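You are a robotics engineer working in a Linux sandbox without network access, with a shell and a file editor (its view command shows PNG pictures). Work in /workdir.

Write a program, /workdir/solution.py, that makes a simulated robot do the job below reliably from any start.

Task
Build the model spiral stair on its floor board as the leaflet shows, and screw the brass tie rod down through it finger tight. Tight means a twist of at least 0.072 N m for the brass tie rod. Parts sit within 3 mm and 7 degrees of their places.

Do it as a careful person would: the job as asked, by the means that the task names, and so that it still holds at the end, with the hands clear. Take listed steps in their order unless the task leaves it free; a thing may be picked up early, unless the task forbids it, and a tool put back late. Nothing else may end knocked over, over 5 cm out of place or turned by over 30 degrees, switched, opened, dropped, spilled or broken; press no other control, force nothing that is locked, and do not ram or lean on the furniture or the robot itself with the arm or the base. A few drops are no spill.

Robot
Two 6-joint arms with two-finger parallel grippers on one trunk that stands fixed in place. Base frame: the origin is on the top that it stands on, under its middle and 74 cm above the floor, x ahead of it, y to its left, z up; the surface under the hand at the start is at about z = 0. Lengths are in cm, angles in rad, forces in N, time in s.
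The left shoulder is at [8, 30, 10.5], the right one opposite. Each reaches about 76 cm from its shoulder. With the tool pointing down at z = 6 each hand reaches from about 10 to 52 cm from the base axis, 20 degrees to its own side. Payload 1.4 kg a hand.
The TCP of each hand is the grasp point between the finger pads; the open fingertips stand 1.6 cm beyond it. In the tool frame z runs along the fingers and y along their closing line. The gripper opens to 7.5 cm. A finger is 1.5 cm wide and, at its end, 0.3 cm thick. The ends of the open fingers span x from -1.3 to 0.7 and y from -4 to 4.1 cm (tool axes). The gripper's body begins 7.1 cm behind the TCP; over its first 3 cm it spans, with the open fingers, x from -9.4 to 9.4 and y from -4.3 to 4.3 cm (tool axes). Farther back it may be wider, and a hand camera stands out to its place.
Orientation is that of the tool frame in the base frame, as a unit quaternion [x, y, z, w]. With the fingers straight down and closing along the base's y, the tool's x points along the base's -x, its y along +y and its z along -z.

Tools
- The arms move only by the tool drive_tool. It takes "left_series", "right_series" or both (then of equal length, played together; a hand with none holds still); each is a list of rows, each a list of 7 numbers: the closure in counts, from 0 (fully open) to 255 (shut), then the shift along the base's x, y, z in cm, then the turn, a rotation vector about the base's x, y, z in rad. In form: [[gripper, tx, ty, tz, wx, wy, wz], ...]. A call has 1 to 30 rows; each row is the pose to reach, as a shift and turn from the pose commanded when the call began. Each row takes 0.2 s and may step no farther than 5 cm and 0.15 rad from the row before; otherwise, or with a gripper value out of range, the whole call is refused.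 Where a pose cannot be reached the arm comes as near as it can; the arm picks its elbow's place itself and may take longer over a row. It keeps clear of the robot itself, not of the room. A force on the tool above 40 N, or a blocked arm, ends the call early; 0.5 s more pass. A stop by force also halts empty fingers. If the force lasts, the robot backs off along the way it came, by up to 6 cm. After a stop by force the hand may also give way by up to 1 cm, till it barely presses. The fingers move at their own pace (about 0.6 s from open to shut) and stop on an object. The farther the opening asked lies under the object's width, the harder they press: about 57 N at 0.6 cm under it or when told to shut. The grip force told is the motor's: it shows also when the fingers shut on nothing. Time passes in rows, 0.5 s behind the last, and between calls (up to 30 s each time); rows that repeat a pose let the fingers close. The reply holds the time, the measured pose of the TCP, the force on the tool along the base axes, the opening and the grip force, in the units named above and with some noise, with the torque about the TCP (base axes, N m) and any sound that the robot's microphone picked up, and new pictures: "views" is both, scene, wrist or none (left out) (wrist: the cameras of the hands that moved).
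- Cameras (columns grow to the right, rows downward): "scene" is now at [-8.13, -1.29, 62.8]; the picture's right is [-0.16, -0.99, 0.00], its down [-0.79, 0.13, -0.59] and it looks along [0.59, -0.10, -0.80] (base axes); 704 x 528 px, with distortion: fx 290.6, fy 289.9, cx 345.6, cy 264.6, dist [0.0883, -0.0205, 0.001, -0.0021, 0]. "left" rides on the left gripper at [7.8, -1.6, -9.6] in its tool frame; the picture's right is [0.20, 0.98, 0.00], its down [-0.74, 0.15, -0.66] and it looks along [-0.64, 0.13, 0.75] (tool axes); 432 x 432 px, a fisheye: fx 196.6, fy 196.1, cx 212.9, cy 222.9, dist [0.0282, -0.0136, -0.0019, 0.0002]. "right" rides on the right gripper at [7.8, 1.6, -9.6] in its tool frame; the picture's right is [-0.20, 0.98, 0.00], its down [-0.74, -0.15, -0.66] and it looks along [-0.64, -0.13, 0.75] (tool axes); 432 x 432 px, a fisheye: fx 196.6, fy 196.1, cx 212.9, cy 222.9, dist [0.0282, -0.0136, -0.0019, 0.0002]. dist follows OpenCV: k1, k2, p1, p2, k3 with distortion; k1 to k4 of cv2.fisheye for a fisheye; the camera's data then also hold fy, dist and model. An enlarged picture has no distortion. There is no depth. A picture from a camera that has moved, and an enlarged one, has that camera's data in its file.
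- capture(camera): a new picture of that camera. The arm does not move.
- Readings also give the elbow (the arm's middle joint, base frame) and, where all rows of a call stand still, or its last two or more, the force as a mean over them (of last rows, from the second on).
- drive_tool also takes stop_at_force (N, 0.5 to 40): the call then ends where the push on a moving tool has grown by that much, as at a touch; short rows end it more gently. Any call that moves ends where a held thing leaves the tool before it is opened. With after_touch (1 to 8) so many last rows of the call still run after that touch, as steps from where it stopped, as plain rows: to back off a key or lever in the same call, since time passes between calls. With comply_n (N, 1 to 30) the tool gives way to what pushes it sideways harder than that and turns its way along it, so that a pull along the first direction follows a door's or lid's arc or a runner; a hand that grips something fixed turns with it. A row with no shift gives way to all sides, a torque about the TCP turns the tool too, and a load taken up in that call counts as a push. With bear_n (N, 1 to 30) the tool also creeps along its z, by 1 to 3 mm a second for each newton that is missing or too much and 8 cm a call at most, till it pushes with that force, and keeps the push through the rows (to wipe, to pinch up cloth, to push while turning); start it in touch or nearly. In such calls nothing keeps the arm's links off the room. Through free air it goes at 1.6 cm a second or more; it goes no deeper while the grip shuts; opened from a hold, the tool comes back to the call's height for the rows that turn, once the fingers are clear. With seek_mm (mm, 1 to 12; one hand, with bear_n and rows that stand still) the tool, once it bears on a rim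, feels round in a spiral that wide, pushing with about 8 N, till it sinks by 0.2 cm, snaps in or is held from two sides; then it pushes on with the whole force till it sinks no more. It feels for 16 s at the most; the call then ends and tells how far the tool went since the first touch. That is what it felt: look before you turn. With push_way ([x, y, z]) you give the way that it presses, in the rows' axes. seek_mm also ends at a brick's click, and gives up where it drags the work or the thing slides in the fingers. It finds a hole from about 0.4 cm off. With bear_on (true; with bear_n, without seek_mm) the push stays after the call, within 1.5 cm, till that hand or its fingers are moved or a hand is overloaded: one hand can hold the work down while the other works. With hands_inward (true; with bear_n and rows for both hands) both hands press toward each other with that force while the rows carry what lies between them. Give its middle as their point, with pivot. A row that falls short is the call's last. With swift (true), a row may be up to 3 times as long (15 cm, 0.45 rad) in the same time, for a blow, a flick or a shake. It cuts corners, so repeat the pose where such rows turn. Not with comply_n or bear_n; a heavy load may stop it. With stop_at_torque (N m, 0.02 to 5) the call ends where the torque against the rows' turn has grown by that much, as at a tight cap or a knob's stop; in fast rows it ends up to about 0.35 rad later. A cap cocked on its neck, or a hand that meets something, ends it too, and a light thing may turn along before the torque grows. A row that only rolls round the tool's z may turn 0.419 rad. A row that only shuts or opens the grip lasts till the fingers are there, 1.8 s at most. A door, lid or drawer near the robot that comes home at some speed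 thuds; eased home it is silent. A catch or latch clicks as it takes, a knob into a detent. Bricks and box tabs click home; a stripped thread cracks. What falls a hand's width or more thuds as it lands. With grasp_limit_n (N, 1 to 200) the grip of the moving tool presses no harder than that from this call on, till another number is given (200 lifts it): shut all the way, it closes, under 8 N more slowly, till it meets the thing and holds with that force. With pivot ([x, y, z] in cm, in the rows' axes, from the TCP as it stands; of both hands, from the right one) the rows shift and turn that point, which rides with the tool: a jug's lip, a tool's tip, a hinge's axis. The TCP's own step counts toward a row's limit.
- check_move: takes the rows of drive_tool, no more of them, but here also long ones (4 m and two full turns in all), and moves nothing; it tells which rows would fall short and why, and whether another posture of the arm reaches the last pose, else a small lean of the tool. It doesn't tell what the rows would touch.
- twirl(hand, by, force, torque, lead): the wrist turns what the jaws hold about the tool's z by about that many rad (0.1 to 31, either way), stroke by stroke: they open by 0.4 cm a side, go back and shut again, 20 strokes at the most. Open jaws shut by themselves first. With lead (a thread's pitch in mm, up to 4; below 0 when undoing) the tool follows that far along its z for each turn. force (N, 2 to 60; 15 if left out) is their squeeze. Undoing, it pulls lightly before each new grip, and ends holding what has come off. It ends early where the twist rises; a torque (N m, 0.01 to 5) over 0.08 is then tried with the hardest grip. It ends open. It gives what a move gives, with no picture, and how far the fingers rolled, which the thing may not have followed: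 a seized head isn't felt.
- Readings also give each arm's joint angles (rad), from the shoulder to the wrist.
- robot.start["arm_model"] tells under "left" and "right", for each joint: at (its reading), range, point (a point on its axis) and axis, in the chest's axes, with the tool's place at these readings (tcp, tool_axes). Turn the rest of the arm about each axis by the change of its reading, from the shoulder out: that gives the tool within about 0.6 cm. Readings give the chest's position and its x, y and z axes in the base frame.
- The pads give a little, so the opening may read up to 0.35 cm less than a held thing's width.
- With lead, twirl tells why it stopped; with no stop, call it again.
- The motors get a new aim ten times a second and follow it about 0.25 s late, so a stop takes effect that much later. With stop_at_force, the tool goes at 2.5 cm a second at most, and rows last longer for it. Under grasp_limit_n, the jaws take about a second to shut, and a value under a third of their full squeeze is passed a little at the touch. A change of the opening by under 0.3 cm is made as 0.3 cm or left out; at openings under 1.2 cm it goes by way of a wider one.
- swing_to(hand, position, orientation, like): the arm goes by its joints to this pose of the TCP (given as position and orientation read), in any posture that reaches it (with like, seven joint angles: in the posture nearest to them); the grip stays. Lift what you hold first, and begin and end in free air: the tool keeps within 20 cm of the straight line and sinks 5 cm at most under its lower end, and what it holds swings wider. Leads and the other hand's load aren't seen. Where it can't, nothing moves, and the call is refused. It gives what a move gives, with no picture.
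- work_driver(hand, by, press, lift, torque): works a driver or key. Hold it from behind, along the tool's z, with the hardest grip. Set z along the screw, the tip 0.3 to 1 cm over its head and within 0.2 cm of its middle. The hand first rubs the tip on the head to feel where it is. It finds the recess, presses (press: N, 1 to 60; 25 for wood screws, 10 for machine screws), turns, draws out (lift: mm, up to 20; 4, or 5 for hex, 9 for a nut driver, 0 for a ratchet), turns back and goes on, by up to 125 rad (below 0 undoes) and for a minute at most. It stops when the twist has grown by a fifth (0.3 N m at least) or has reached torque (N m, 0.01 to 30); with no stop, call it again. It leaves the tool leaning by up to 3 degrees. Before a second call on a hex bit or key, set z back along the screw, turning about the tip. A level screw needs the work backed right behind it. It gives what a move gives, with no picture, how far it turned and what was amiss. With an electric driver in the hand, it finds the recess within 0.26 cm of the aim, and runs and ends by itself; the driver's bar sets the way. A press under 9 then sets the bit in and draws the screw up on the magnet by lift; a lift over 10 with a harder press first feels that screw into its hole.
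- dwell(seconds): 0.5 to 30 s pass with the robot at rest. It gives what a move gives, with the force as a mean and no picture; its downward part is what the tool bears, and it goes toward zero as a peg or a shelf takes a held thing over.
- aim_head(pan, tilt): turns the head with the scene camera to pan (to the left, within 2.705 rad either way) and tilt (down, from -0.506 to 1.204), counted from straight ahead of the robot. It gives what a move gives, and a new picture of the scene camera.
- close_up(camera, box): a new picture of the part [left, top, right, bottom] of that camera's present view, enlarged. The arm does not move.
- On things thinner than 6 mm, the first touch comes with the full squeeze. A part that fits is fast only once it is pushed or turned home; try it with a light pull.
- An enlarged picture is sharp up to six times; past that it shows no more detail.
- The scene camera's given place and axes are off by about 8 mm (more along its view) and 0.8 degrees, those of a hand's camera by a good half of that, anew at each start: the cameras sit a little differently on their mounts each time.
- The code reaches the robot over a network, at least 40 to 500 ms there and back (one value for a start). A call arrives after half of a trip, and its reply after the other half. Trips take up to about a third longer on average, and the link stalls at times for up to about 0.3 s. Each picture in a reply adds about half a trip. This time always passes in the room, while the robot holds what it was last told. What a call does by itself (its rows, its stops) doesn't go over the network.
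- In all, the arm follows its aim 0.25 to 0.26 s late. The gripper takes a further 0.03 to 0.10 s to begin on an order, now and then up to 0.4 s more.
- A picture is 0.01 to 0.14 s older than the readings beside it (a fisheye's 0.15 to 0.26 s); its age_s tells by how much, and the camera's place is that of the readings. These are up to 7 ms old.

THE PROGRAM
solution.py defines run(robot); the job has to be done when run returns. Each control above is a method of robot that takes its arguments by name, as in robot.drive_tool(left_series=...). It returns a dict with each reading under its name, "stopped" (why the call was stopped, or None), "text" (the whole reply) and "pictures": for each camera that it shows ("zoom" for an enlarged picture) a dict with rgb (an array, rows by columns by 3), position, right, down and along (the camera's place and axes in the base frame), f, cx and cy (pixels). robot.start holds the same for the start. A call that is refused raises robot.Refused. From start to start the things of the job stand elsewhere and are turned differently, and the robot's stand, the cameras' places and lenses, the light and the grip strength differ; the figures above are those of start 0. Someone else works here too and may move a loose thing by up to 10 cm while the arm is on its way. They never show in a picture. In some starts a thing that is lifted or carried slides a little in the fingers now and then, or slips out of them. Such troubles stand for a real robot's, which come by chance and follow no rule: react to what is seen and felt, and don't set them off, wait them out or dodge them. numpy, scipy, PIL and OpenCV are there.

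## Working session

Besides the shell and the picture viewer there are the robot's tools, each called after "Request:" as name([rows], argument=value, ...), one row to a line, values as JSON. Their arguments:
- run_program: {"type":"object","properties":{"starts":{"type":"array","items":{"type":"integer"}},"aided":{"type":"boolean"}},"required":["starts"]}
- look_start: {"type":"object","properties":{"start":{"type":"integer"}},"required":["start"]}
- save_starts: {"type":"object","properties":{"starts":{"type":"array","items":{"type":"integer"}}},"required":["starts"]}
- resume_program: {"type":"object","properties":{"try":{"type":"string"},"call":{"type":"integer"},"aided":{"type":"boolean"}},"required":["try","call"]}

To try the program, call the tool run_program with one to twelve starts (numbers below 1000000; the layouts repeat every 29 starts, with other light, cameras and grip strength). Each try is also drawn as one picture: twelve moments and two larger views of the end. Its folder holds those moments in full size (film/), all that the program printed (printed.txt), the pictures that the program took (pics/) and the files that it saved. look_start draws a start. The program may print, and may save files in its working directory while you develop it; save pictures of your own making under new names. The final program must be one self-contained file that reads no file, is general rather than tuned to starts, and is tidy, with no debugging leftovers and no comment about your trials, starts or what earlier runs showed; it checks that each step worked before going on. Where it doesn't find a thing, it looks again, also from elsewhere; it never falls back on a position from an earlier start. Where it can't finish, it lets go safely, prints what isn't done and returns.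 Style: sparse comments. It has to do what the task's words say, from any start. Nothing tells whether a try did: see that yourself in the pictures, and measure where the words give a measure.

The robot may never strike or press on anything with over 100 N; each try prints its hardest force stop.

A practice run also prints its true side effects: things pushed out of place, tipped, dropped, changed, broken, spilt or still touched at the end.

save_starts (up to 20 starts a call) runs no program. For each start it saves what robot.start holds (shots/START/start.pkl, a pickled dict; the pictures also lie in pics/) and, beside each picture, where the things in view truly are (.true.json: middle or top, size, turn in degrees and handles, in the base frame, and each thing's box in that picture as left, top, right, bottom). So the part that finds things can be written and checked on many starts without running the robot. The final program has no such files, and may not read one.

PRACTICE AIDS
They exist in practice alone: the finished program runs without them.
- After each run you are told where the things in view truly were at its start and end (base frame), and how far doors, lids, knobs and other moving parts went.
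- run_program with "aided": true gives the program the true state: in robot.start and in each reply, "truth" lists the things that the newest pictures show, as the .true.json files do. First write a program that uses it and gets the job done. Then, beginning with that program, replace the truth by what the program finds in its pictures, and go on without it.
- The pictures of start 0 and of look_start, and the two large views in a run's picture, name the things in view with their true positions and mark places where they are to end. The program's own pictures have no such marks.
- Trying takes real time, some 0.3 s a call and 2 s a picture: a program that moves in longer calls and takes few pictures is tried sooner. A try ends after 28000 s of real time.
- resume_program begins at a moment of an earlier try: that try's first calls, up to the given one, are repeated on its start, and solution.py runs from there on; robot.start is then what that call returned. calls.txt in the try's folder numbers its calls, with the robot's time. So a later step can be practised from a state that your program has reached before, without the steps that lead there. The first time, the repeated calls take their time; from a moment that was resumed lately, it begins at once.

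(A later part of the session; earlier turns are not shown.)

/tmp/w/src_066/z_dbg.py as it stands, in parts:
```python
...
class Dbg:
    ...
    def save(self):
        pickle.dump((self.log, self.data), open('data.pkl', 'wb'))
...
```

Request:
run_program(starts=[204,214,207,218,213,219,225,221,227,229])

```text
start 204: the program ran to its end; ended at 1337 s after 724 calls; force stops 0; side effects: none; picture: runs/067_start204/film.png
truly, at the start (base frame, cm): stair floor board middle [34.3, 4.5, 3.2], turned -96.0 degrees; stair tread middle [15.9, 17.3, 3.3], turned -27.0 degrees; stair tread middle [44.2, 33.5, 3.3], turned 93.0 degrees; stair tread middle [20.5, 27.8, 3.3], turned -159.0 degrees; stair tread middle [42.5, 22.4, 3.3], turned -67.0 degrees; stair tread middle [18.5, 3.6, 3.3], turned -156.0 degrees; stair tread middle [32.8, 25.0, 3.3], turned 71.0 degrees; stair tread middle [15.8, -9.5, 3.3], turned -126.0 degrees; stair tread middle [22.4, 46.3, 3.3], turned 158.0 degrees; stair landing middle [40.4, -12.4, 3.4], turned -91.0 degrees; brass tie rod middle [25.4, 39.1, 9.6], turned 90.0 degrees; red doll t-shirt middle [35.8, -37.8, 2.0], its own corners (two of the hem, then the upper outer ends) [[31.4, -35.7, 0.1], [34.6, -36.1, 0.2], [29.6, -34.8, 0.3], [38.9, -43.2, 0.1]], the middle of its top edge [36.6, -30.9, 0.2], 28% lying open; leaflet middle [62.4, 14.0, 13.3], turned -90.0 degrees; fire log pack middle [35.0, 55.0, 0.9], turned -82.0 degrees; brick panel pack middle [24.5, 55.0, 0.8], turned -10.0 degrees; brown card box right lid wing middle [32.5, 65.9, 0.2], turned to 0.0 degrees (shut 90.0, open 0.0)
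truly, at the end (base frame, cm): stair floor board middle [34.3, 4.5, 3.2], turned -96.0 degrees; stair tread middle [32.7, 2.4, 11.0], turned -127.0 degrees; stair tread middle [36.7, 5.4, 18.4], turned 21.0 degrees; stair tread middle [36.8, 4.1, 17.0], turned -8.0 degrees; stair tread middle [31.9, 3.4, 9.5], turned -157.0 degrees; stair tread middle [36.3, 2.9, 15.5], turned -38.0 degrees; stair tread middle [31.7, 4.7, 8.0], turned 174.0 degrees; stair tread middle [35.3, 2.1, 14.0], turned -68.0 degrees; stair tread middle [33.9, 1.9, 12.5], turned -97.0 degrees; stair tread middle [32.2, 6.0, 6.5], turned 144.0 degrees; stair landing middle [34.4, 7.7, 20.0], turned 51.0 degrees; brass tie rod middle [34.3, 4.5, 11.3], turned 9.0 degrees; brick panel pack middle [24.5, 55.0, 0.8], turned -10.0 degrees; fire log pack middle [35.0, 55.0, 0.9], turned -82.0 degrees; brown card box right side middle [14.8, 64.8, 0.2], turned to -0.0 degrees (shut 90.0, open 0.0); brown card box right lid wing middle [32.5, 65.9, 0.2], turned to 0.0 degrees (shut 90.0, open 0.0)
truly, parts that move: brown card box right lid wing turns from 90 (shut) to 0 (open) degrees: 0 at the start, 0 to 0 on the way, 0 at the end; brown card box right back ear turns from 90 (shut) to 0 (open) degrees: 0 at the start, 0 to 0 on the way, 0 at the end; brown card box right side turns from 90 (shut) to 0 (open) degrees: -0 at the start, -0 to -0 on the way, -0 at the end; brown card box right front ear turns from 90 (shut) to 0 (open) degrees: -0 at the start, -0 to -0 on the way, -0 at the end

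start 214: the program ran to its end; ended at 1388 s after 876 calls; force stops 0; side effects: none; picture: runs/067_start214/film.png
truly, at the start (base frame, cm): stair floor board middle [32.5, -8.0, 3.2], turned -90.0 degrees; stair tread middle [42.9, 21.2, 3.3], turned 34.0 degrees; stair tread middle [17.8, -14.8, 3.3], turned -178.0 degrees; stair tread middle [31.4, 7.7, 3.3], turned 34.0 degrees; stair tread middle [34.5, -24.9, 3.3], turned 144.0 degrees; stair tread middle [41.5, 9.1, 3.3], turned -4.0 degrees; stair tread middle [32.0, -38.3, 3.3], turned -122.0 degrees; stair tread middle [21.3, 9.4, 3.3], turned 121.0 degrees; stair tread middle [17.2, -26.2, 3.3], turned -36.0 degrees; stair tread middle [16.5, -4.3, 3.3], turned 161.0 degrees; stair landing middle [48.0, -18.1, 3.4], turned -141.0 degrees; brass tie rod middle [25.4, 19.1, 9.6], turned 90.0 degrees; fire log pack middle [35.0, 35.0, 0.9], turned -82.0 degrees; brick panel pack middle [24.5, 35.0, 0.8], turned -10.0 degrees; brown card box right lid wing middle [32.5, 45.9, 0.2], turned to 0.0 degrees (shut 90.0, open 0.0); brown card box right back ear middle [23.8, 44.8, 0.2], turned to 0.0 degrees (shut 90.0, open 0.0)
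truly, at the end (base frame, cm): stair floor board middle [32.4, -8.2, 3.2], turned -89.0 degrees; stair tread middle [33.7, -10.4, 14.0], turned -60.0 degrees; stair tread middle [29.8, -8.2, 8.0], turned -179.0 degrees; stair tread middle [34.7, -9.5, 15.5], turned -30.0 degrees; stair tread middle [30.1, -9.5, 9.5], turned -149.0 degrees; stair tread middle [35.0, -8.2, 17.0], turned -1.0 degrees; stair tread middle [31.1, -10.5, 11.0], turned -119.0 degrees; stair tread middle [34.7, -7.0, 18.4], turned 28.0 degrees; stair tread middle [32.4, -10.8, 12.5], turned -90.0 degrees; stair tread middle [30.1, -6.9, 6.5], turned 151.0 degrees; stair landing middle [32.2, -5.0, 20.0], turned 58.0 degrees; brass tie rod middle [32.4, -8.2, 11.3], turned -52.0 degrees; brown card box back wall middle [23.8, 55.0, 0.2], turned to -0.0 degrees (shut 90.0, open 0.0); brown card box right back ear middle [23.8, 44.8, 0.2], turned to 0.0 degrees (shut 90.0, open 0.0); brown card box middle [14.8, 55.0, 0.2], turned -90.0 degrees; brown card box lid middle [32.3, 55.0, 0.2], turned to -0.0 degrees (shut 90.0, open 0.0)
truly, parts that move: brown card box right lid wing turns from 90 (shut) to 0 (open) degrees: 0 at the start, 0 to 0 on the way, 0 at the end; brown card box right back ear turns from 90 (shut) to 0 (open) degrees: 0 at the start, 0 to 0 on the way, 0 at the end; brown card box back wall turns from 90 (shut) to 0 (open) degrees: -0 at the start, -0 to -0 on the way, -0 at the end; brown card box lid turns from 90 (shut) to 0 (open) degrees: -0 at the start, -0 to -0 on the way, -0 at the end

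start 207: the program ran to its end; ended at 1061 s after 692 calls; force stops 0; side effects: none; picture: runs/067_start207/film.png
truly, at the start (base frame, cm): stair floor board middle [32.5, 12.0, 3.2], turned -90.0 degrees; stair tread middle [45.2, 28.3, 3.3], turned -20.0 degrees; stair tread middle [16.8, -2.8, 3.3], turned -174.0 degrees; stair tread middle [5.1, 11.6, 3.3], turned -174.0 degrees; stair tread middle [32.1, -3.9, 3.3], turned 130.0 degrees; stair tread middle [14.7, 13.9, 3.3], turned -13.0 degrees; stair tread middle [39.5, -16.5, 3.3], turned -121.0 degrees; stair tread middle [47.6, 5.9, 3.3], turned 119.0 degrees; stair tread middle [19.1, 5.4, 3.3], turned -102.0 degrees; stair tread middle [30.5, 30.1, 3.3], turned -20.0 degrees; stair landing middle [50.0, -5.6, 3.4], turned -96.0 degrees; brass tie rod middle [25.4, 39.1, 9.6], turned 90.0 degrees; red doll t-shirt middle [35.8, -37.8, 2.0], its own corners (two of the hem, then the upper outer ends) [[31.4, -35.7, 0.1], [34.6, -36.1, 0.2], [29.6, -34.8, 0.3], [38.9, -43.2, 0.1]], the middle of its top edge [36.6, -30.9, 0.2], 28% lying open; leaflet middle [62.4, 14.0, 13.3], turned -90.0 degrees; fire log pack middle [35.0, 55.0, 0.9], turned -82.0 degrees; brick panel pack middle [24.5, 55.0, 0.8], turned -10.0 degrees
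truly, at the end (base frame, cm): stair floor board middle [32.3, 12.0, 3.2], turned -90.0 degrees; stair tread middle [31.0, 9.8, 11.0], turned -120.0 degrees; stair tread middle [33.6, 9.7, 14.0], turned -61.0 degrees; stair tread middle [32.3, 9.4, 12.5], turned -90.0 degrees; stair tread middle [30.1, 13.3, 6.5], turned 150.0 degrees; stair tread middle [34.9, 12.0, 17.0], turned -1.0 degrees; stair tread middle [29.7, 12.0, 8.0], turned 180.0 degrees; stair tread middle [34.6, 13.3, 18.5], turned 29.0 degrees; stair tread middle [34.5, 10.7, 15.5], turned -31.0 degrees; stair tread middle [30.0, 10.7, 9.5], turned -150.0 degrees; stair landing middle [32.0, 15.2, 20.0], turned 60.0 degrees; brass tie rod middle [32.3, 12.0, 11.3], turned 35.0 degrees; brick panel pack middle [24.5, 55.0, 0.8], turned -10.0 degrees; brown card box right back ear middle [23.8, 64.8, 0.2], turned to 0.0 degrees (shut 90.0, open 0.0); fire log pack middle [35.0, 55.0, 0.9], turned -82.0 degrees; brown card box right side middle [14.8, 64.8, 0.2], turned to -0.0 degrees (shut 90.0, open 0.0)
truly, parts that move: brown card box right back ear turns from 90 (shut) to 0 (open) degrees: 0 at the start, 0 to 0 on the way, 0 at the end; brown card box right side turns from 90 (shut) to 0 (open) degrees: -0 at the start, -0 to -0 on the way, -0 at the end; brown card box right lid wing turns from 90 (shut) to 0 (open) degrees: 0 at the start, 0 to 0 on the way, 0 at the end

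start 218: the program ran to its end; ended at 1119 s after 725 calls; force stops 0; side effects: none; picture: runs/067_start218/film.png
truly, at the start (base frame, cm): stair floor board middle [29.7, 13.8, 3.2], turned -97.0 degrees; stair tread middle [43.6, 27.8, 3.3], turned -82.0 degrees; stair tread middle [10.8, -0.4, 3.3], turned -99.0 degrees; stair tread middle [34.3, 29.2, 3.3], turned -41.0 degrees; stair tread middle [44.1, 9.7, 3.3], turned -100.0 degrees; stair tread middle [5.4, 17.1, 3.3], turned -176.0 degrees; stair tread middle [32.7, -5.8, 3.3], turned 86.0 degrees; stair tread middle [32.3, -16.9, 3.3], turned 176.0 degrees; stair tread middle [25.0, 29.6, 3.3], turned -54.0 degrees; stair landing middle [50.0, -6.0, 3.4], turned -102.0 degrees; brass tie rod middle [25.4, 39.1, 9.6], turned 90.0 degrees; red doll t-shirt middle [35.8, -37.8, 2.0], its own corners (two of the hem, then the upper outer ends) [[31.4, -35.7, 0.1], [34.6, -36.1, 0.2], [29.6, -34.8, 0.3], [38.9, -43.2, 0.1]], the middle of its top edge [36.6, -30.9, 0.2], 28% lying open; leaflet middle [62.4, 14.0, 13.3], turned -90.0 degrees; fire log pack middle [35.0, 55.0, 0.9], turned -82.0 degrees; brick panel pack middle [24.5, 55.0, 0.8], turned -10.0 degrees; brown card box right lid wing middle [32.5, 65.9, 0.2], turned to 0.0 degrees (shut 90.0, open 0.0)
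truly, at the end (base frame, cm): stair floor board middle [29.6, 13.8, 3.2], turned -96.0 degrees; stair tread middle [30.6, 11.4, 14.0], turned -67.0 degrees; stair tread middle [31.7, 12.3, 15.5], turned -38.0 degrees; stair tread middle [29.3, 11.3, 12.5], turned -97.0 degrees; stair tread middle [27.1, 14.1, 8.0], turned 174.0 degrees; stair tread middle [32.2, 13.5, 17.0], turned -8.0 degrees; stair tread middle [32.1, 14.8, 18.5], turned 21.0 degrees; stair tread middle [27.5, 15.4, 6.5], turned 144.0 degrees; stair tread middle [28.1, 11.8, 11.0], turned -127.0 degrees; stair tread middle [27.3, 12.8, 9.5], turned -156.0 degrees; stair landing middle [29.8, 17.1, 20.0], turned 51.0 degrees; brass tie rod middle [29.6, 13.8, 11.3], turned 1.0 degrees; brick panel pack middle [24.5, 55.0, 0.8], turned -10.0 degrees; brown card box right back ear middle [23.8, 64.8, 0.2], turned to 0.0 degrees (shut 90.0, open 0.0); fire log pack middle [35.0, 55.0, 0.9], turned -82.0 degrees; brown card box right side middle [14.8, 64.8, 0.2], turned to -0.0 degrees (shut 90.0, open 0.0)
truly, parts that move: brown card box right lid wing turns from 90 (shut) to 0 (open) degrees: 0 at the start, 0 to 0 on the way, 0 at the end; brown card box right back ear turns from 90 (shut) to 0 (open) degrees: 0 at the start, 0 to 0 on the way, 0 at the end; brown card box right side turns from 90 (shut) to 0 (open) degrees: -0 at the start, -0 to -0 on the way, -0 at the end; brown card box right front ear turns from 90 (shut) to 0 (open) degrees: -0 at the start, -0 to -0 on the way, -0 at the end

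start 213: the program ran to its end; ended at 1027 s after 711 calls; force stops 0; side effects: none; picture: runs/067_start213/film.png
truly, at the start (base frame, cm): stair floor board middle [21.4, 12.1, 3.2], turned -176.0 degrees; stair tread middle [21.6, 29.1, 3.3], turned -49.0 degrees; stair tread middle [21.1, -2.2, 3.3], turned 149.0 degrees; stair tread middle [38.1, 18.0, 3.3], turned 40.0 degrees; stair tread middle [43.0, 8.6, 3.3], turned 103.0 degrees; stair tread middle [41.3, 39.6, 3.3], turned 114.0 degrees; stair tread middle [35.5, -11.4, 3.3], turned -113.0 degrees; stair tread middle [45.7, 28.3, 3.3], turned 8.0 degrees; stair tread middle [26.6, -13.4, 3.3], turned -55.0 degrees; stair tread middle [15.1, 47.6, 3.3], turned -79.0 degrees; stair landing middle [46.1, -3.2, 3.4], turned 76.0 degrees; brass tie rod middle [25.4, 39.1, 9.6], turned 90.0 degrees; red doll t-shirt middle [35.8, -37.8, 2.0], its own corners (two of the hem, then the upper outer ends) [[31.4, -35.7, 0.1], [34.6, -36.1, 0.2], [29.6, -34.8, 0.3], [38.9, -43.2, 0.1]], the middle of its top edge [36.6, -30.9, 0.2], 28% lying open; leaflet middle [61.9, 16.1, 13.3], turned -89.0 degrees; fire log pack middle [35.0, 55.0, 0.9], turned -82.0 degrees; brick panel pack middle [24.5, 55.0, 0.8], turned -10.0 degrees
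truly, at the end (base frame, cm): stair floor board middle [21.4, 12.1, 3.2], turned -176.0 degrees; stair tread middle [19.2, 10.7, 14.0], turned -146.0 degrees; stair tread middle [19.9, 14.3, 9.5], turned 124.0 degrees; stair tread middle [19.0, 13.3, 11.0], turned 154.0 degrees; stair tread middle [18.8, 12.0, 12.5], turned -176.0 degrees; stair tread middle [22.5, 14.5, 6.5], turned 64.0 degrees; stair tread middle [21.5, 9.6, 17.0], turned -87.0 degrees; stair tread middle [22.8, 10.0, 18.5], turned -57.0 degrees; stair tread middle [20.2, 9.8, 15.5], turned -117.0 degrees; stair tread middle [21.2, 14.7, 8.0], turned 94.0 degrees; stair landing middle [24.6, 12.6, 20.0], turned -28.0 degrees; brass tie rod middle [21.4, 12.1, 11.3], turned 10.0 degrees; brick panel pack middle [24.5, 55.0, 0.8], turned -10.0 degrees; brown card box right back ear middle [23.8, 64.8, 0.2], turned to 0.0 degrees (shut 90.0, open 0.0); fire log pack middle [35.0, 55.0, 0.9], turned -82.0 degrees; brown card box right side middle [14.8, 64.8, 0.2], turned to -0.0 degrees (shut 90.0, open 0.0)
truly, parts that move: brown card box right back ear turns from 90 (shut) to 0 (open) degrees: 0 at the start, 0 to 0 on the way, 0 at the end; brown card box right side turns from 90 (shut) to 0 (open) degrees: -0 at the start, -0 to -0 on the way, -0 at the end; brown card box right lid wing turns from 90 (shut) to 0 (open) degrees: 0 at the start, 0 to 0 on the way, 0 at the end; brown card box right front ear turns from 90 (shut) to 0 (open) degrees: -0 at the start, -0 to -0 on the way, -0 at the end

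start 219: the program ran to its end; ended at 1139 s after 666 calls; force stops 0; side effects: none; picture: runs/067_start219/film.png
truly, at the start (base frame, cm): stair floor board middle [31.4, 33.4, 3.2], turned -85.0 degrees; stair tread middle [14.6, 23.1, 3.3], turned 20.0 degrees; stair tread middle [35.0, 4.5, 3.3], turned 134.0 degrees; stair tread middle [9.7, 52.4, 3.3], turned 169.0 degrees; stair tread middle [32.7, 13.3, 3.3], turned -18.0 degrees; stair tread middle [20.9, 50.8, 3.3], turned -74.0 degrees; stair tread middle [12.0, 14.7, 3.3], turned -177.0 degrees; stair tread middle [27.4, 50.0, 3.3], turned -87.0 degrees; stair tread middle [44.8, 26.9, 3.3], turned 92.0 degrees; stair tread middle [41.8, 49.0, 3.3], turned 55.0 degrees; stair landing middle [22.6, 6.3, 3.4], turned 71.0 degrees; brass tie rod middle [25.4, 59.1, 9.6], turned 90.0 degrees; red doll t-shirt middle [35.8, -17.8, 2.0], its own corners (two of the hem, then the upper outer ends) [[31.4, -15.7, 0.1], [34.6, -16.1, 0.2], [29.6, -14.8, 0.3], [38.9, -23.2, 0.1]], the middle of its top edge [36.6, -10.9, 0.2], 28% lying open; leaflet middle [62.4, 34.0, 13.3], turned -90.0 degrees; folded red doll t-shirt middle [34.5, -53.0, 3.0], turned -89.0 degrees; folded red doll t-shirt middle [35.3, -52.7, 1.0], turned -91.0 degrees
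truly, at the end (base frame, cm): stair floor board middle [31.4, 33.5, 3.2], turned -85.0 degrees; stair tread middle [34.0, 33.5, 17.0], turned 2.0 degrees; stair tread middle [31.5, 30.9, 12.5], turned -87.0 degrees; stair tread middle [29.2, 32.0, 9.5], turned -146.0 degrees; stair tread middle [33.6, 34.8, 18.4], turned 31.0 degrees; stair tread middle [32.8, 31.3, 14.0], turned -57.0 degrees; stair tread middle [30.2, 31.1, 11.0], turned -117.0 degrees; stair tread middle [29.0, 34.6, 6.5], turned 154.0 degrees; stair tread middle [28.8, 33.3, 8.0], turned -176.0 degrees; stair tread middle [33.7, 32.2, 15.5], turned -28.0 degrees; stair landing middle [31.0, 36.6, 20.0], turned 61.0 degrees; brass tie rod middle [31.4, 33.5, 11.3], turned 16.0 degrees; folded red doll t-shirt middle [34.5, -53.0, 3.0], turned -89.0 degrees; folded red doll t-shirt middle [35.3, -52.7, 1.0], turned -91.0 degrees; brick panel pack middle [24.5, 75.0, 0.8], turned -10.0 degrees; fire log pack middle [35.0, 75.0, 0.9], turned -82.0 degrees
truly, parts that move: brown card box right back ear turns from 90 (shut) to 0 (open) degrees: 0 at the start, 0 to 0 on the way, 0 at the end; brown card box right side turns from 90 (shut) to 0 (open) degrees: -0 at the start, -0 to -0 on the way, -0 at the end; brown card box right front ear turns from 90 (shut) to 0 (open) degrees: -0 at the start, -0 to -0 on the way, -0 at the end

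start 225: the program ran to its end; ended at 1118 s after 747 calls; force stops 0; side effects: none; picture: runs/067_start225/film.png
truly, at the start (base frame, cm): stair floor board middle [31.6, 10.7, 3.2], turned 72.0 degrees; stair tread middle [21.3, 29.7, 3.3], turned 51.0 degrees; stair tread middle [10.2, 4.5, 3.3], turned -113.0 degrees; stair tread middle [36.8, -4.7, 3.3], turned -6.0 degrees; stair tread middle [22.5, -7.8, 3.3], turned 138.0 degrees; stair tread middle [44.5, 32.0, 3.3], turned 167.0 degrees; stair tread middle [11.7, 16.4, 3.3], turned -142.0 degrees; stair tread middle [46.6, 26.0, 3.3], turned 174.0 degrees; stair tread middle [37.7, -13.8, 3.3], turned 170.0 degrees; stair tread middle [23.8, 46.8, 3.3], turned 176.0 degrees; stair landing middle [47.2, -14.3, 3.4], turned 169.0 degrees; brass tie rod middle [25.4, 39.1, 9.6], turned 90.0 degrees; red doll t-shirt middle [35.8, -37.8, 2.0], its own corners (two of the hem, then the upper outer ends) [[31.4, -35.7, 0.1], [34.6, -36.1, 0.2], [29.6, -34.8, 0.3], [38.9, -43.2, 0.1]], the middle of its top edge [36.6, -30.9, 0.2], 28% lying open; leaflet middle [62.5, 14.2, 13.3], turned -89.0 degrees; fire log pack middle [35.0, 55.0, 0.9], turned -82.0 degrees; brick panel pack middle [24.5, 55.0, 0.8], turned -10.0 degrees
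truly, at the end (base frame, cm): stair floor board middle [31.6, 10.7, 3.2], turned 72.0 degrees; stair tread middle [33.5, 12.5, 11.0], turned 42.0 degrees; stair tread middle [34.1, 10.0, 8.0], turned -18.0 degrees; stair tread middle [34.1, 11.3, 9.5], turned 12.0 degrees; stair tread middle [32.4, 13.2, 12.5], turned 72.0 degrees; stair tread middle [29.2, 11.6, 17.0], turned 161.0 degrees; stair tread middle [33.4, 8.8, 6.5], turned -48.0 degrees; stair tread middle [29.9, 12.7, 15.5], turned 132.0 degrees; stair tread middle [29.1, 10.2, 18.5], turned -169.0 degrees; stair tread middle [31.1, 13.3, 14.0], turned 102.0 degrees; stair landing middle [30.9, 7.6, 20.0], turned -140.0 degrees; brass tie rod middle [31.6, 10.7, 11.3], turned -23.0 degrees; brick panel pack middle [24.5, 55.0, 0.8], turned -10.0 degrees; fire log pack middle [35.0, 55.0, 0.9], turned -82.0 degrees; brown card box right back ear middle [23.8, 64.8, 0.2], turned to 0.0 degrees (shut 90.0, open 0.0); brown card box right side middle [14.8, 64.8, 0.2], turned to -0.0 degrees (shut 90.0, open 0.0)
truly, parts that move: brown card box right back ear turns from 90 (shut) to 0 (open) degrees: 0 at the start, 0 to 0 on the way, 0 at the end; brown card box right side turns from 90 (shut) to 0 (open) degrees: -0 at the start, -0 to -0 on the way, -0 at the end; brown card box right lid wing turns from 90 (shut) to 0 (open) degrees: 0 at the start, 0 to 0 on the way, 0 at the end

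start 221: the program ran to its end; ended at 1431 s after 728 calls; force stops 0; side effects: none; picture: runs/067_start221/film.png
truly, at the start (base frame, cm): stair floor board middle [29.8, 16.9, 3.2], turned -83.0 degrees; stair tread middle [9.6, 42.3, 3.3], turned -10.0 degrees; stair tread middle [27.3, -1.5, 3.3], turned 150.0 degrees; stair tread middle [43.6, 58.0, 3.3], turned 122.0 degrees; stair tread middle [11.8, 7.9, 3.3], turned -151.0 degrees; stair tread middle [35.5, 41.7, 3.3], turned 169.0 degrees; stair tread middle [14.1, 21.3, 3.3], turned 70.0 degrees; stair tread middle [34.4, 34.2, 3.3], turned 150.0 degrees; stair tread middle [46.4, 18.1, 3.3], turned 71.0 degrees; stair tread middle [25.0, 35.9, 3.3], turned 40.0 degrees; stair landing middle [37.5, -3.9, 3.4], turned -68.0 degrees; brass tie rod middle [25.4, 49.1, 9.6], turned 90.0 degrees; red doll t-shirt middle [35.8, -27.8, 2.0], its own corners (two of the hem, then the upper outer ends) [[31.4, -25.7, 0.1], [34.6, -26.1, 0.2], [29.6, -24.8, 0.3], [38.9, -33.2, 0.1]], the middle of its top edge [36.6, -20.9, 0.2], 28% lying open; leaflet middle [62.7, 32.1, 13.3], turned -91.0 degrees; folded red doll t-shirt middle [35.3, -62.7, 1.0], turned -91.0 degrees; folded red doll t-shirt middle [34.5, -63.0, 3.0], turned -89.0 degrees
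truly, at the end (base frame, cm): stair floor board middle [29.7, 16.9, 3.2], turned -83.0 degrees; stair tread middle [30.0, 14.3, 12.5], turned -83.0 degrees; stair tread middle [27.1, 16.6, 8.0], turned -173.0 degrees; stair tread middle [31.2, 14.8, 14.0], turned -53.0 degrees; stair tread middle [32.1, 15.9, 15.5], turned -23.0 degrees; stair tread middle [27.6, 15.3, 9.5], turned -143.0 degrees; stair tread middle [31.7, 18.4, 18.5], turned 37.0 degrees; stair tread middle [28.6, 14.5, 11.0], turned -113.0 degrees; stair tread middle [27.3, 17.9, 6.5], turned 157.0 degrees; stair tread middle [32.2, 17.2, 17.0], turned 7.0 degrees; stair landing middle [28.9, 20.0, 20.0], turned 68.0 degrees; brass tie rod middle [29.7, 16.9, 11.3], turned 58.0 degrees; brick panel pack middle [24.5, 65.0, 0.8], turned -10.0 degrees; folded red doll t-shirt middle [34.5, -63.0, 3.0], turned -89.0 degrees; folded red doll t-shirt middle [35.3, -62.7, 1.0], turned -91.0 degrees; fire log pack middle [35.0, 65.0, 0.9], turned -82.0 degrees
truly, parts that move: brown card box right back ear turns from 90 (shut) to 0 (open) degrees: 0 at the start, 0 to 0 on the way, 0 at the end; brown card box right side turns from 90 (shut) to 0 (open) degrees: -0 at the start, -0 to -0 on the way, -0 at the end; brown card box right front ear turns from 90 (shut) to 0 (open) degrees: -0 at the start, -0 to -0 on the way, -0 at the end; brown card box right lid wing turns from 90 (shut) to 0 (open) degrees: 0 at the start, 0 to 0 on the way, 0 at the end

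start 227: the program ran to its end; ended at 1359 s after 849 calls; force stops 0; side effects: none; picture: runs/067_start227/film.png
truly, at the start (base frame, cm): stair floor board middle [15.8, -4.7, 3.2], turned -179.0 degrees; stair tread middle [26.0, 26.5, 3.3], turned 155.0 degrees; stair tread middle [36.0, -25.2, 3.3], turned -75.0 degrees; stair tread middle [35.4, 23.0, 3.3], turned 88.0 degrees; stair tread middle [35.0, -15.7, 3.3], turned -97.0 degrees; stair tread middle [36.8, 11.5, 3.3], turned -99.0 degrees; stair tread middle [46.1, -11.0, 3.3], turned -113.0 degrees; stair tread middle [43.7, 9.8, 3.3], turned -112.0 degrees; stair tread middle [28.1, -26.9, 3.3], turned 20.0 degrees; stair tread middle [23.8, 9.3, 3.3], turned 25.0 degrees; stair landing middle [36.3, -3.2, 3.4], turned 75.0 degrees; brass tie rod middle [25.4, 19.1, 9.6], turned 90.0 degrees; fire log pack middle [35.0, 35.0, 0.9], turned -82.0 degrees; brick panel pack middle [24.5, 35.0, 0.8], turned -10.0 degrees; brown card box right lid wing middle [32.5, 45.9, 0.2], turned to 0.0 degrees (shut 90.0, open 0.0); brown card box right back ear middle [23.8, 44.8, 0.2], turned to 0.0 degrees (shut 90.0, open 0.0)
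truly, at the end (base frame, cm): stair floor board middle [15.7, -4.7, 3.2], turned -179.0 degrees; stair tread middle [17.0, -2.5, 6.5], turned 61.0 degrees; stair tread middle [15.7, -7.3, 17.0], turned -91.0 degrees; stair tread middle [14.4, -2.5, 9.5], turned 121.0 degrees; stair tread middle [14.5, -6.9, 15.5], turned -120.0 degrees; stair tread middle [13.5, -3.5, 11.0], turned 151.0 degrees; stair tread middle [13.5, -6.0, 14.0], turned -150.0 degrees; stair tread middle [13.2, -4.8, 12.5], turned -179.0 degrees; stair tread middle [15.7, -2.1, 8.0], turned 91.0 degrees; stair tread middle [17.0, -7.0, 18.4], turned -61.0 degrees; stair landing middle [19.0, -4.4, 20.0], turned -30.0 degrees; brass tie rod middle [15.7, -4.7, 11.3], turned -147.0 degrees; brown card box back wall middle [23.8, 55.0, 0.2], turned to -0.0 degrees (shut 90.0, open 0.0); brown card box right back ear middle [23.8, 44.8, 0.2], turned to 0.0 degrees (shut 90.0, open 0.0); brown card box middle [14.8, 55.0, 0.2], turned -90.0 degrees; brown card box lid middle [32.3, 55.0, 0.2], turned to -0.0 degrees (shut 90.0, open 0.0)
truly, parts that move: brown card box right lid wing turns from 90 (shut) to 0 (open) degrees: 0 at the start, 0 to 0 on the way, 0 at the end; brown card box right back ear turns from 90 (shut) to 0 (open) degrees: 0 at the start, 0 to 0 on the way, 0 at the end; brown card box back wall turns from 90 (shut) to 0 (open) degrees: -0 at the start, -0 to -0 on the way, -0 at the end; brown card box lid turns from 90 (shut) to 0 (open) degrees: -0 at the start, -0 to -0 on the way, -0 at the end

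start 229: the program ran to its end; ended at 1177 s after 747 calls; force stops 0; side effects: none; picture: runs/067_start229/film.png
truly, at the start (base frame, cm): stair floor board middle [32.5, 22.2, 3.2], turned -88.0 degrees; stair tread middle [47.8, 48.1, 3.3], turned 130.0 degrees; stair tread middle [11.8, 13.4, 3.3], turned 157.0 degrees; stair tread middle [24.4, 35.1, 3.3], turned 173.0 degrees; stair tread middle [15.6, 37.1, 3.3], turned 99.0 degrees; stair tread middle [47.4, 19.6, 3.3], turned -141.0 degrees; stair tread middle [36.5, 40.9, 3.3], turned -55.0 degrees; stair tread middle [13.4, 48.1, 3.3], turned -34.0 degrees; stair tread middle [23.5, 5.6, 3.3], turned -53.0 degrees; stair tread middle [15.3, 56.8, 3.3], turned -156.0 degrees; stair landing middle [40.9, 4.9, 3.4], turned 3.0 degrees; brass tie rod middle [25.4, 49.1, 9.6], turned 90.0 degrees; red doll t-shirt middle [35.8, -27.8, 2.0], its own corners (two of the hem, then the upper outer ends) [[31.4, -25.7, 0.1], [34.6, -26.1, 0.2], [29.6, -24.8, 0.3], [38.9, -33.2, 0.1]], the middle of its top edge [36.6, -20.9, 0.2], 28% lying open; brick panel pack middle [24.5, 65.0, 0.8], turned -10.0 degrees; brown card box right side middle [14.8, 74.8, 0.2], turned to -0.0 degrees (shut 90.0, open 0.0); brown card box right back ear middle [23.8, 74.8, 0.2], turned to 0.0 degrees (shut 90.0, open 0.0)
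truly, at the end (base frame, cm): stair floor board middle [32.2, 22.7, 3.2], turned -91.0 degrees; stair tread middle [34.5, 23.9, 18.5], turned 27.0 degrees; stair tread middle [30.0, 24.0, 6.5], turned 149.0 degrees; stair tread middle [30.9, 20.5, 11.0], turned -121.0 degrees; stair tread middle [34.8, 22.6, 17.0], turned -3.0 degrees; stair tread middle [29.9, 21.5, 9.5], turned -151.0 degrees; stair tread middle [33.5, 20.4, 14.0], turned -62.0 degrees; stair tread middle [32.1, 20.1, 12.5], turned -91.0 degrees; stair tread middle [34.4, 21.3, 15.5], turned -32.0 degrees; stair tread middle [29.6, 22.7, 8.0], turned 179.0 degrees; stair landing middle [32.1, 25.9, 20.0], turned 57.0 degrees; brass tie rod middle [32.2, 22.7, 11.3], turned 36.0 degrees; folded red doll t-shirt middle [34.5, -63.0, 3.0], turned -89.0 degrees; brick panel pack middle [24.5, 65.0, 0.8], turned -10.0 degrees; folded red doll t-shirt middle [35.3, -62.7, 1.0], turned -91.0 degrees; fire log pack middle [35.0, 65.0, 0.9], turned -82.0 degrees
truly, parts that move: brown card box right side turns from 90 (shut) to 0 (open) degrees: -0 at the start, -0 to -0 on the way, -0 at the end; brown card box right back ear turns from 90 (shut) to 0 (open) degrees: 0 at the start, 0 to 0 on the way, 0 at the end; brown card box right front ear turns from 90 (shut) to 0 (open) degrees: -0 at the start, -0 to -0 on the way, -0 at the end; brown card box right lid wing turns from 90 (shut) to 0 (open) degrees: 0 at the start, 0 to 0 on the way, 0 at the end
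```

```bash
cd /workdir; cmp solution.py /tmp/w/final_066.py && echo same; for s in 204 214 207 218 213 219 225 221 227 229; do echo "== $s: printed $(wc -c < runs/067_start$s/printed.txt) bytes"; cat runs/067_start$s/printed.txt; awk '{print $4}' runs/067_start$s/calls.txt | sort | uniq -c | tr '\n' ' '; echo; done; ls runs/067_start204 runs/067_start204/film; ls runs/067_start204/pics | tail
```

```text
same
== 204: printed 0 bytes
      1 aim_head     124 capture      42 check_move     149 close_up     402 drive_tool       2 dwell       4 swing_to 
== 214: printed 0 bytes
      1 aim_head     145 capture      66 check_move     156 close_up     501 drive_tool       2 dwell       5 swing_to 
== 207: printed 0 bytes
      1 aim_head     119 capture      43 check_move     139 close_up     384 drive_tool       2 dwell       4 swing_to 
== 218: printed 0 bytes
      1 aim_head     133 capture      54 check_move     146 close_up     385 drive_tool       2 dwell       4 swing_to 
== 213: printed 0 bytes
      1 aim_head     120 capture      44 check_move     142 close_up     398 drive_tool       2 dwell       4 swing_to 
== 219: printed 0 bytes
      1 aim_head     123 capture      40 check_move     148 close_up     348 drive_tool       2 dwell       4 swing_to 
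== 225: printed 0 bytes
      1 aim_head     125 capture      48 check_move     163 close_up     402 drive_tool       2 dwell       6 swing_to 
== 221: printed 0 bytes
      1 aim_head     124 capture      48 check_move     149 close_up     399 drive_tool       2 dwell       5 swing_to 
== 227: printed 0 bytes
      1 aim_head     138 capture      55 check_move     198 close_up     448 drive_tool       2 dwell       7 swing_to 
== 229: printed 0 bytes
      1 aim_head     129 capture      40 check_move     153 close_up     418 drive_tool       2 dwell       4 swing_to 
runs/067_start204:
calls.txt
film
film.png
pics
printed.txt
solution.py

runs/067_start204/film:
00_0s.png
01_43s.png
02_82s.png
03_138s.png
04_227s.png
05_352s.png
06_484s.png
07_634s.png
08_784s.png
09_968s.png
10_1138s.png
11_1337s.png
780_zoom.json
780_zoom.png
781_zoom.json
781_zoom.png
782_zoom.json
782_zoom.png
783_zoom.json
783_zoom.png
784_zoom.json
784_zoom.png
```

```bash
cd /workdir; cat src/f_5screw.py | grep -v '#D$'; echo ------; cat src/f_6job.py | grep -v '#D$'
```

```text
# ---------------------------------------------------------------- screwing the rod down

PITCH = 0.07
TIGHT = 0.18  # well over the twist asked, since the joints' friction shows in the reading
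GENTLE, FIRM = 20, 60


def turning_grasp(yaw, tilt):
    """As knob_grasp, but with the fingertips above the knob's underside, clear of the column."""
    R = tool_axes(yaw, tilt)
    return pose(R, polar(-0.2, yaw, ROD_SHAFT + 0.37) - R @ [0.4, 0, 1.6])


class Crank:
    """One hand's way round the knob, clockwise from the first yaw to the last."""

    def __init__(self, world, arm, tilt, yaws):
        self.world, self.arm, self.tilt = world, arm, tilt
        self.first, self.middle, self.last = np.linspace(*yaws, 3)

    @property
    def yaw(self):
        return heading(self.arm.tool @ inv(turning_grasp(0, self.tilt)))

    def grasp(self, yaw, height=0.0):
        return raised(self.world.rod.T, height) @ turning_grasp(yaw, self.tilt)

    def swing(self, goal, height=0.0, hop=0.0, stride=0.12, **options):
        """Goes round to a yaw at a height over the grasp, and by hop higher on the way."""
        shares = np.linspace(0, 1, 2 + int(abs(goal - self.yaw) / stride))[1:]
        yaws, heights = self.yaw + shares * (goal - self.yaw), height + np.interp(shares, [0.7, 1], [hop, 0])
        qs = self.arm.solve(np.array([self.grasp(*place) for place in zip(yaws, heights)]))
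        if not self.arm.chain.spare(qs).min() > -0.02:
            raise Halted('the knob is out of reach')
        self.arm.follow(qs, **options)

    def shut(self, yaw, force, height=0.0, width=1.45):
        """Grips; tells whether the fingers hold something of this width."""
        self.arm.settle(self.grasp(yaw, height), near=(0.15, 0.15, 0.11), angle=0.035, rounds=3)
        self.arm.grip(0, force)
        return abs(self.arm.gap - width) < 0.2

    def stroke(self, press):
        """Turns the gripped knob; gives 1 if its twist stopped the hand, a half if it slipped from the fingers, else 0."""
        try:
            self.swing(self.last, -press, stride=0.09, stop_at_torque=TIGHT)
        except Halted as stop:
            if 'torque' in str(stop):
                return 1
            if 'left the tool' in str(stop):
                return 0.5
            raise
        return 0


class Screwer(Threader):
    straightened = 0

    def plan_turn(self, depth):
        """The widest run of yaws through which a hand can turn the knob, and reach so far below it."""
        plans = []
        stages = [pose(None, self.world.board.T[:3, 3] + (TOP - ROD_SHAFT + h) * UP) for h in (-depth, 0.4, 1.3)]
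        for arm, tilt in itertools.product(self.arms, (0.3, 0.4, 0.45, 0.5, 0.6, 0.7)):
            room = self.round_column(arm, 1.5 + 2.5 * depth)
            cost = effort(arm, room, stages, np.array([turning_grasp(yaw, tilt) for yaw in YAWS]))
            for i, j in itertools.combinations(range(len(YAWS)), 2):
                if j - i > 2:
                    plans.append((cost[i:j + 1].max() + 6 * tilt - min(j - i, 10), arm, tilt, YAWS[[j, i]]))
        cost, *plan = min(plans, key=lambda p: p[0])
        if np.isinf(cost):
            raise Halted('the knob is out of reach')
        return Crank(self.world, *plan)

    def sight_knob(self, arm, reach=0.5):
        """Corrects the arm by the knob; gives the gap between the knob and the column."""
        world = self.world
        stair, rod = world.stair_model(), inv(world.board.T) @ world.rod.T
        views = [arm.look()]
        B = self.fit_stair(arm, views, [arm.body(), (ROD.solids, inv(arm.tool) @ world.rod.T)], reach)[0]
        views.append(arm.look(apply(B @ rod, KNOB_BOX), 1.3))
        B, share, _ = fit(stair, B, views, [arm.body(), (ROD.solids, B @ rod)], 0.25)
        B = self.mouth(B, views, [arm.body(), (ROD.solids, B @ rod)], 0.3) @ pose(None, -TOP * UP)
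        local, others = [v.moved(inv(B)) for v in views], [(arm.body()[0], inv(B)), (stair, np.eye(4))]
        rod, own, _ = fit_rod(rod, local, others, reach * 0.6, sigma=(0.02, 0.02, 1, 1e-4, 1e-4, 1e-4))
        knob = apply(rod, ROD_SHAFT * UP)
        if share < 0.45 or own < 0.4:
            raise Halted('the knob is not to be seen')
        arm.anchor(B @ pose(None, knob * [1, 1, 0]), world.board.T)
        return knob[2] - TOP

    def sight_twist(self, arm):
        """How far the board has turned, and the landing from its place on that, by a hand camera."""
        world, view, turns = self.world, arm.look().moved(arm.tool), []
        things = [world.board] + world.stacked(TREADS + 1)
        for thing in things[0], things[-1]:
            hiding = [(arm.body()[0], arm.tool), world.rod.body] + [t.body for t in things if t is not thing]
            T, share, _ = max((fit(thing.kind.solids, thing.T @ pose(rz(turn)), [view], hiding, 0.3, sigma=(0.1, 0.1, 0.1, 0.005, 0.005, 0.1))
                               for turn in np.linspace(-0.2, 0.2, 9)), key=lambda f: f[2])
            if share < 0.5:
                raise Halted(f'the {thing.kind.name} is not to be seen')
            turns.append(heading(inv(thing.T) @ T))
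        return turns[0], turns[1] - turns[0]

    def believe(self, gap):
        self.world.rod.T = pose(None, self.world.board.T[:3, 3] + (TOP - ROD_SHAFT + max(gap, 0)) * UP)
        return gap

    def reach_knob(self, depth=0.0):
        """Takes a hand over the knob and once along its way round it; gives that way, and the gap under the knob."""
        crank = self.plan_turn(depth)
        arm, height = crank.arm, 0.7
        self.acquaint(arm)
        self.move(arm, crank.grasp(crank.middle, height) @ pose(None, -4 * UP))
        self.believe(self.sight_knob(arm, 1.5))
        arm.line(crank.grasp(crank.middle, height), 1.2)
        self.sight_knob(arm)
        for yaw in np.linspace(crank.last, crank.first, 4):
            crank.swing(yaw, height)
            gap = self.sight_knob(arm)
        return crank, self.believe(gap)

    def screw(self):
        """Turns the knob in strokes till it lies on the column and twice running stops the hand by its twist."""
        crank, start = self.reach_knob()
        arm, gap, stops, turned, look = crank.arm, start, 0, 0.0, True
        while turned < 16 * 2 * np.pi:
            crank.swing(crank.first, hop=0.4)
            if look or gap < 0.2 or self.rng.random() < 0.3:
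                gap = self.believe(0.5 * gap + 0.5 * self.sight_knob(arm))
            press = min(0.1 + 0.01 * turned, 0.3) if gap > start - 0.12 and gap > 0.3 else 0
            stopped = crank.stroke(press) if crank.shut(crank.first, GENTLE if gap > 0.2 else FIRM) else 0
            angle = crank.first - crank.yaw
            arm.grip(OPEN, GENTLE)
            stops = stops + stopped if stopped else 0
            if stops >= (2 if angle < 0.35 else 3) and gap < 0.17:
                self.world.tight = True
                self.draw_back(arm)
                return
            if stops > 4:
                raise Halted('the tie rod binds before it is down')
            gap = self.believe(gap - PITCH * angle / (2 * np.pi))
            turned, look = turned + max(angle, 1.0), angle < crank.first - crank.last - 0.2
        raise Halted('the tie rod does not come tight')

    def straighten(self):
        """Turns the landing back to its place by its hub; where that has failed before, eases the rod first."""
        world, depth = self.world, 1.0
        self.straightened += 1
        if self.straightened > 6:
            raise Halted('the stair stays twisted')
        crank, gap = self.reach_knob(depth)
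        arm, height, clamped, world.tight = crank.arm, -depth - max(gap, 0), gap < 0.15, False
        if clamped and self.straightened > 1:
            crank.swing(crank.last, hop=0.4)
            self.sight_knob(arm)
            if crank.shut(crank.last, FIRM):
                crank.swing(crank.first, stride=0.09)
            arm.grip(OPEN, GENTLE)
        crank.swing(crank.middle, hop=0.4)
        self.sight_knob(arm)
        arm.line(crank.grasp(crank.middle, height), 0.7)
        if crank.shut(crank.middle, FIRM if clamped else GENTLE, height, 1.9):
            for _ in range(6):
                dragged, twist = self.sight_twist(arm)
                if abs(twist) < 0.025:
                    world.stack = [seat(level) for level in range(TREADS + 1)]
                if abs(twist) < 0.025 or abs(dragged) > 0.07:
                    break
                crank.swing(crank.yaw - np.clip(twist * (2 if clamped else 1), -0.1, 0.1), height, stride=0.03)
        arm.grip(OPEN, GENTLE)
        self.draw_back(arm)
------
# ---------------------------------------------------------------- the whole job

class Builder(Screwer):
    SETBACKS = 16

    def __init__(self, robot):
        super().__init__(robot)
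        self.troubles = (Halted, robot.Refused, ValueError)

    def advance(self):
        world, hold = self.world, self.world.held
        if hold is None:
            if len(world.stack) <= TREADS:
                self.step()
            elif not world.threaded:
                self.take_rod()
            elif abs(world.twist) > min(0.08 + 0.01 * self.straightened, 0.115):
                self.straighten()
                self.survey()
            elif not world.tight:
                self.screw()
                self.survey()
            else:
                world.done = True
        elif hold.kind is ROD:
            self.insert_rod() if hold.failures < 5 else self.lay_rod()
        elif hold.spot is None and hold.kind is kind_at(len(world.stack)) and hold.failures < 2:
            if hold.failures:
                self.in_hand()
            self.place()
        else:
            self.set_down()

    def recover(self):
        """Opens empty fingers and draws both hands clear."""
        world, hold = self.world, self.world.held
        world.upset = True
        if hold:
            hold.failures += 1
            if hold.lost:
                world.held = None
                world.parts += [hold.thing] * (hold.kind is not ROD)
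        for arm in self.arms:
            if world.load(arm) is None and abs(arm.gap - OPEN) > 0.3:
                arm.grip(OPEN)
            self.back_off(arm)

    def proceed(self):
        for _ in range(250):
            try:
                self.advance()
            except Barred:
                if self.world.held:
                    self.world.held.failures += 1
            if self.world.done:
                return
        raise Halted('it goes on for too long')

    def work(self):
        """Does the job, looking at everything anew after each setback; gives the trouble that ended it, if any."""
        trouble = earlier = None
        for _ in range(self.SETBACKS):
            try:
                if trouble:
                    self.recover()
                    if trouble == earlier and not self.world.held:
                        for arm in self.arms:
                            arm.forget()
                else:
                    self.wake()
                self.survey()
                self.proceed()
            except self.troubles as error:
                trouble, earlier = str(error), trouble
            if self.world.done:
                return None
        return trouble

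    def let_go(self):
        hold = self.world.held
        if hold:
            self.lay_rod() if hold.kind is ROD else self.set_down()

    def withdraw(self):
        """Puts down what a hand may still hold, and takes both arms out of the way."""
        for action in [self.recover, self.let_go] * 3 + [functools.partial(self.park, arm) for arm in self.arms]:
            with contextlib.suppress(*self.troubles):
                action()


def run(robot):
    builder = Builder(robot)
    trouble = builder.work()
    builder.withdraw()
    if trouble:
        world = builder.world
        rod = 'tight' if world.tight else 'not tight' if world.threaded else 'not in the column'
        print(f'Not done ({trouble}): {len(world.stack)} of {TREADS + 1} parts are stacked, and the tie rod is {rod}.')
```

```bash
mkdir -p /tmp/w; cd /workdir; cat > /tmp/w/mont067.py <<'E'
from PIL import Image, ImageDraw
import glob
S=[204,214,207,218,213,219,225,221,227,229]
W=Image.new('RGB',(4*480,3*360))
Z=Image.new('RGB',(5*400,2*500))
for i,s in enumerate(S):
    d=f'runs/067_start{s}'
    im=Image.open(sorted(glob.glob(d+'/film/*.png'))[-1]).convert('RGB').resize((480,360))
    ImageDraw.Draw(im).text((5,5),str(s),fill='red')
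    W.paste(im,(480*(i%4),360*(i//4)))
    zs=sorted(glob.glob(d+'/pics/*_zoom.png'),key=lambda p:int(p.split('/')[-1].split('_')[0]))
    print(s,[(z.split('/')[-1],Image.open(z).size) for z in zs[-4:]])
    im=Image.open(zs[-1]).convert('RGB'); im.thumbnail((400,500))
    ImageDraw.Draw(im).text((5,5),str(s),fill='red')
    Z.paste(im,(400*(i%5),500*(i//5)))
W.save('/tmp/w/end067.png'); Z.save('/tmp/w/zoom067.png')
E
python3 /tmp/w/mont067.py
python3 - <<'E'
import numpy as np
R={203:((32.2,-8.0,-92),[(30.0,-6.7,148),(29.6,-7.9,178),(29.9,-9.2,-152),(30.8,-10.2,-123),(32.0,-10.6,-93),(33.3,-10.3,-63),(34.3,-9.5,-34),(34.8,-8.2,-4),(34.5,-6.9,25),(32.1,-4.8,56)]),
211:((30.6,-8.6,-86),[(28.3,-7.4,154),(28.0,-8.7,-176),(28.4,-10.0,-146),(29.4,-10.9,-117),(30.7,-11.1,-87),(32.0,-10.7,-58),(32.9,-9.8,-28),(33.2,-8.5,2),(32.8,-7.2,31),(30.3,-5.3,60)]),
204:((34.3,4.5,-96),[(32.2,6.0,144),(31.7,4.7,174),(31.9,3.4,-157),(32.7,2.4,-127),(33.9,1.9,-97),(35.3,2.1,-68),(36.3,2.9,-38),(36.8,4.1,-8),(36.7,5.4,21),(34.4,7.7,51)]),
214:((32.4,-8.2,-89),[(30.1,-6.9,151),(29.8,-8.2,-179),(30.1,-9.5,-149),(31.1,-10.5,-119),(32.4,-10.8,-90),(33.7,-10.4,-60),(34.7,-9.5,-30),(35.0,-8.2,-1),(34.7,-7.0,28),(32.2,-5.0,58)]),
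207:((32.3,12.0,-90),[(30.1,13.3,150),(29.7,12.0,180),(30.0,10.7,-150),(31.0,9.8,-120),(32.3,9.4,-90),(33.6,9.7,-61),(34.5,10.7,-31),(34.9,12.0,-1),(34.6,13.3,29),(32.0,15.2,60)]),
218:((29.6,13.8,-96),[(27.5,15.4,144),(27.1,14.1,174),(27.3,12.8,-156),(28.1,11.8,-127),(29.3,11.3,-97),(30.6,11.4,-67),(31.7,12.3,-38),(32.2,13.5,-8),(32.1,14.8,21),(29.8,17.1,51)]),
213:((21.4,12.1,-176),[(22.5,14.5,64),(21.2,14.7,94),(19.9,14.3,124),(19.0,13.3,154),(18.8,12.0,-176),(19.2,10.7,-146),(20.2,9.8,-117),(21.5,9.6,-87),(22.8,10.0,-57),(24.6,12.6,-28)]),
219:((31.4,33.5,-85),[(29.0,34.6,154),(28.8,33.3,-176),(29.2,32.0,-146),(30.2,31.1,-117),(31.5,30.9,-87),(32.8,31.3,-57),(33.7,32.2,-28),(34.0,33.5,2),(33.6,34.8,31),(31.0,36.6,61)]),
225:((31.6,10.7,72),[(33.4,8.8,-48),(34.1,10.0,-18),(34.1,11.3,12),(33.5,12.5,42),(32.4,13.2,72),(31.1,13.3,102),(29.9,12.7,132),(29.2,11.6,161),(29.1,10.2,-169),(30.9,7.6,-140)]),
221:((29.7,16.9,-83),[(27.3,17.9,157),(27.1,16.6,-173),(27.6,15.3,-143),(28.6,14.5,-113),(30.0,14.3,-83),(31.2,14.8,-53),(32.1,15.9,-23),(32.2,17.2,7),(31.7,18.4,37),(28.9,20.0,68)]),
227:((15.7,-4.7,-179),[(17.0,-2.5,61),(15.7,-2.1,91),(14.4,-2.5,121),(13.5,-3.5,151),(13.2,-4.8,-179),(13.5,-6.0,-150),(14.5,-6.9,-120),(15.7,-7.3,-91),(17.0,-7.0,-61),(19.0,-4.4,-30)]),
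229:((32.2,22.7,-91),[(30.0,24.0,149),(29.6,22.7,179),(29.9,21.5,-151),(30.9,20.5,-121),(32.1,20.1,-91),(33.5,20.4,-62),(34.4,21.3,-32),(34.8,22.6,-3),(34.5,23.9,27),(32.1,25.9,57)])}
for s,((x,y,a),P) in R.items():
    ea=[];ep=[]
    for k,(px,py,pa) in enumerate(P):
        w=a+240+30*k; ea.append(abs((pa-w+180)%360-180))
        r,o=(2.58,0) if k<9 else (3.22,35.5)
        ep.append(np.hypot(px-x-r*np.cos(np.radians(w+o)),py-y-r*np.sin(np.radians(w+o)))*10)
    print(s,'worst turn',max(ea),'deg; worst offset of a middle %.1f mm'%max(ep))
E
```

```text
204 [('781_zoom.png', (704, 525)), ('782_zoom.png', (704, 525)), ('783_zoom.png', (704, 525)), ('784_zoom.png', (704, 525))]
214 [('932_zoom.png', (704, 525)), ('933_zoom.png', (704, 525)), ('934_zoom.png', (704, 525)), ('935_zoom.png', (704, 525))]
207 [('742_zoom.png', (704, 525)), ('743_zoom.png', (704, 525)), ('744_zoom.png', (704, 525)), ('745_zoom.png', (704, 525))]
218 [('776_zoom.png', (704, 525)), ('777_zoom.png', (704, 525)), ('778_zoom.png', (704, 525)), ('779_zoom.png', (704, 525))]
213 [('761_zoom.png', (704, 525)), ('762_zoom.png', (704, 525)), ('763_zoom.png', (704, 525)), ('764_zoom.png', (704, 525))]
219 [('721_zoom.png', (704, 525)), ('722_zoom.png', (704, 525)), ('723_zoom.png', (704, 525)), ('724_zoom.png', (704, 525))]
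225 [('800_zoom.png', (704, 525)), ('801_zoom.png', (704, 525)), ('802_zoom.png', (704, 525)), ('803_zoom.png', (704, 525))]
221 [('786_zoom.png', (704, 525)), ('787_zoom.png', (704, 525)), ('788_zoom.png', (704, 525)), ('789_zoom.png', (704, 525))]
227 [('902_zoom.png', (704, 525)), ('903_zoom.png', (704, 525)), ('904_zoom.png', (704, 525)), ('905_zoom.png', (704, 525))]
229 [('803_zoom.png', (704, 525)), ('804_zoom.png', (704, 525)), ('805_zoom.png', (704, 525)), ('806_zoom.png', (704, 525))]
203 worst turn 3 deg; worst offset of a middle 1.6 mm
211 worst turn 4 deg; worst offset of a middle 2.6 mm
204 worst turn 3 deg; worst offset of a middle 1.6 mm
214 worst turn 3 deg; worst offset of a middle 1.6 mm
207 worst turn 1 deg; worst offset of a middle 0.7 mm
218 worst turn 3 deg; worst offset of a middle 1.9 mm
213 worst turn 2 deg; worst offset of a middle 1.1 mm
219 worst turn 4 deg; worst offset of a middle 2.3 mm
225 worst turn 2 deg; worst offset of a middle 1.2 mm
221 worst turn 1 deg; worst offset of a middle 1.1 mm
227 worst turn 2 deg; worst offset of a middle 1.2 mm
229 worst turn 2 deg; worst offset of a middle 1.5 mm
```

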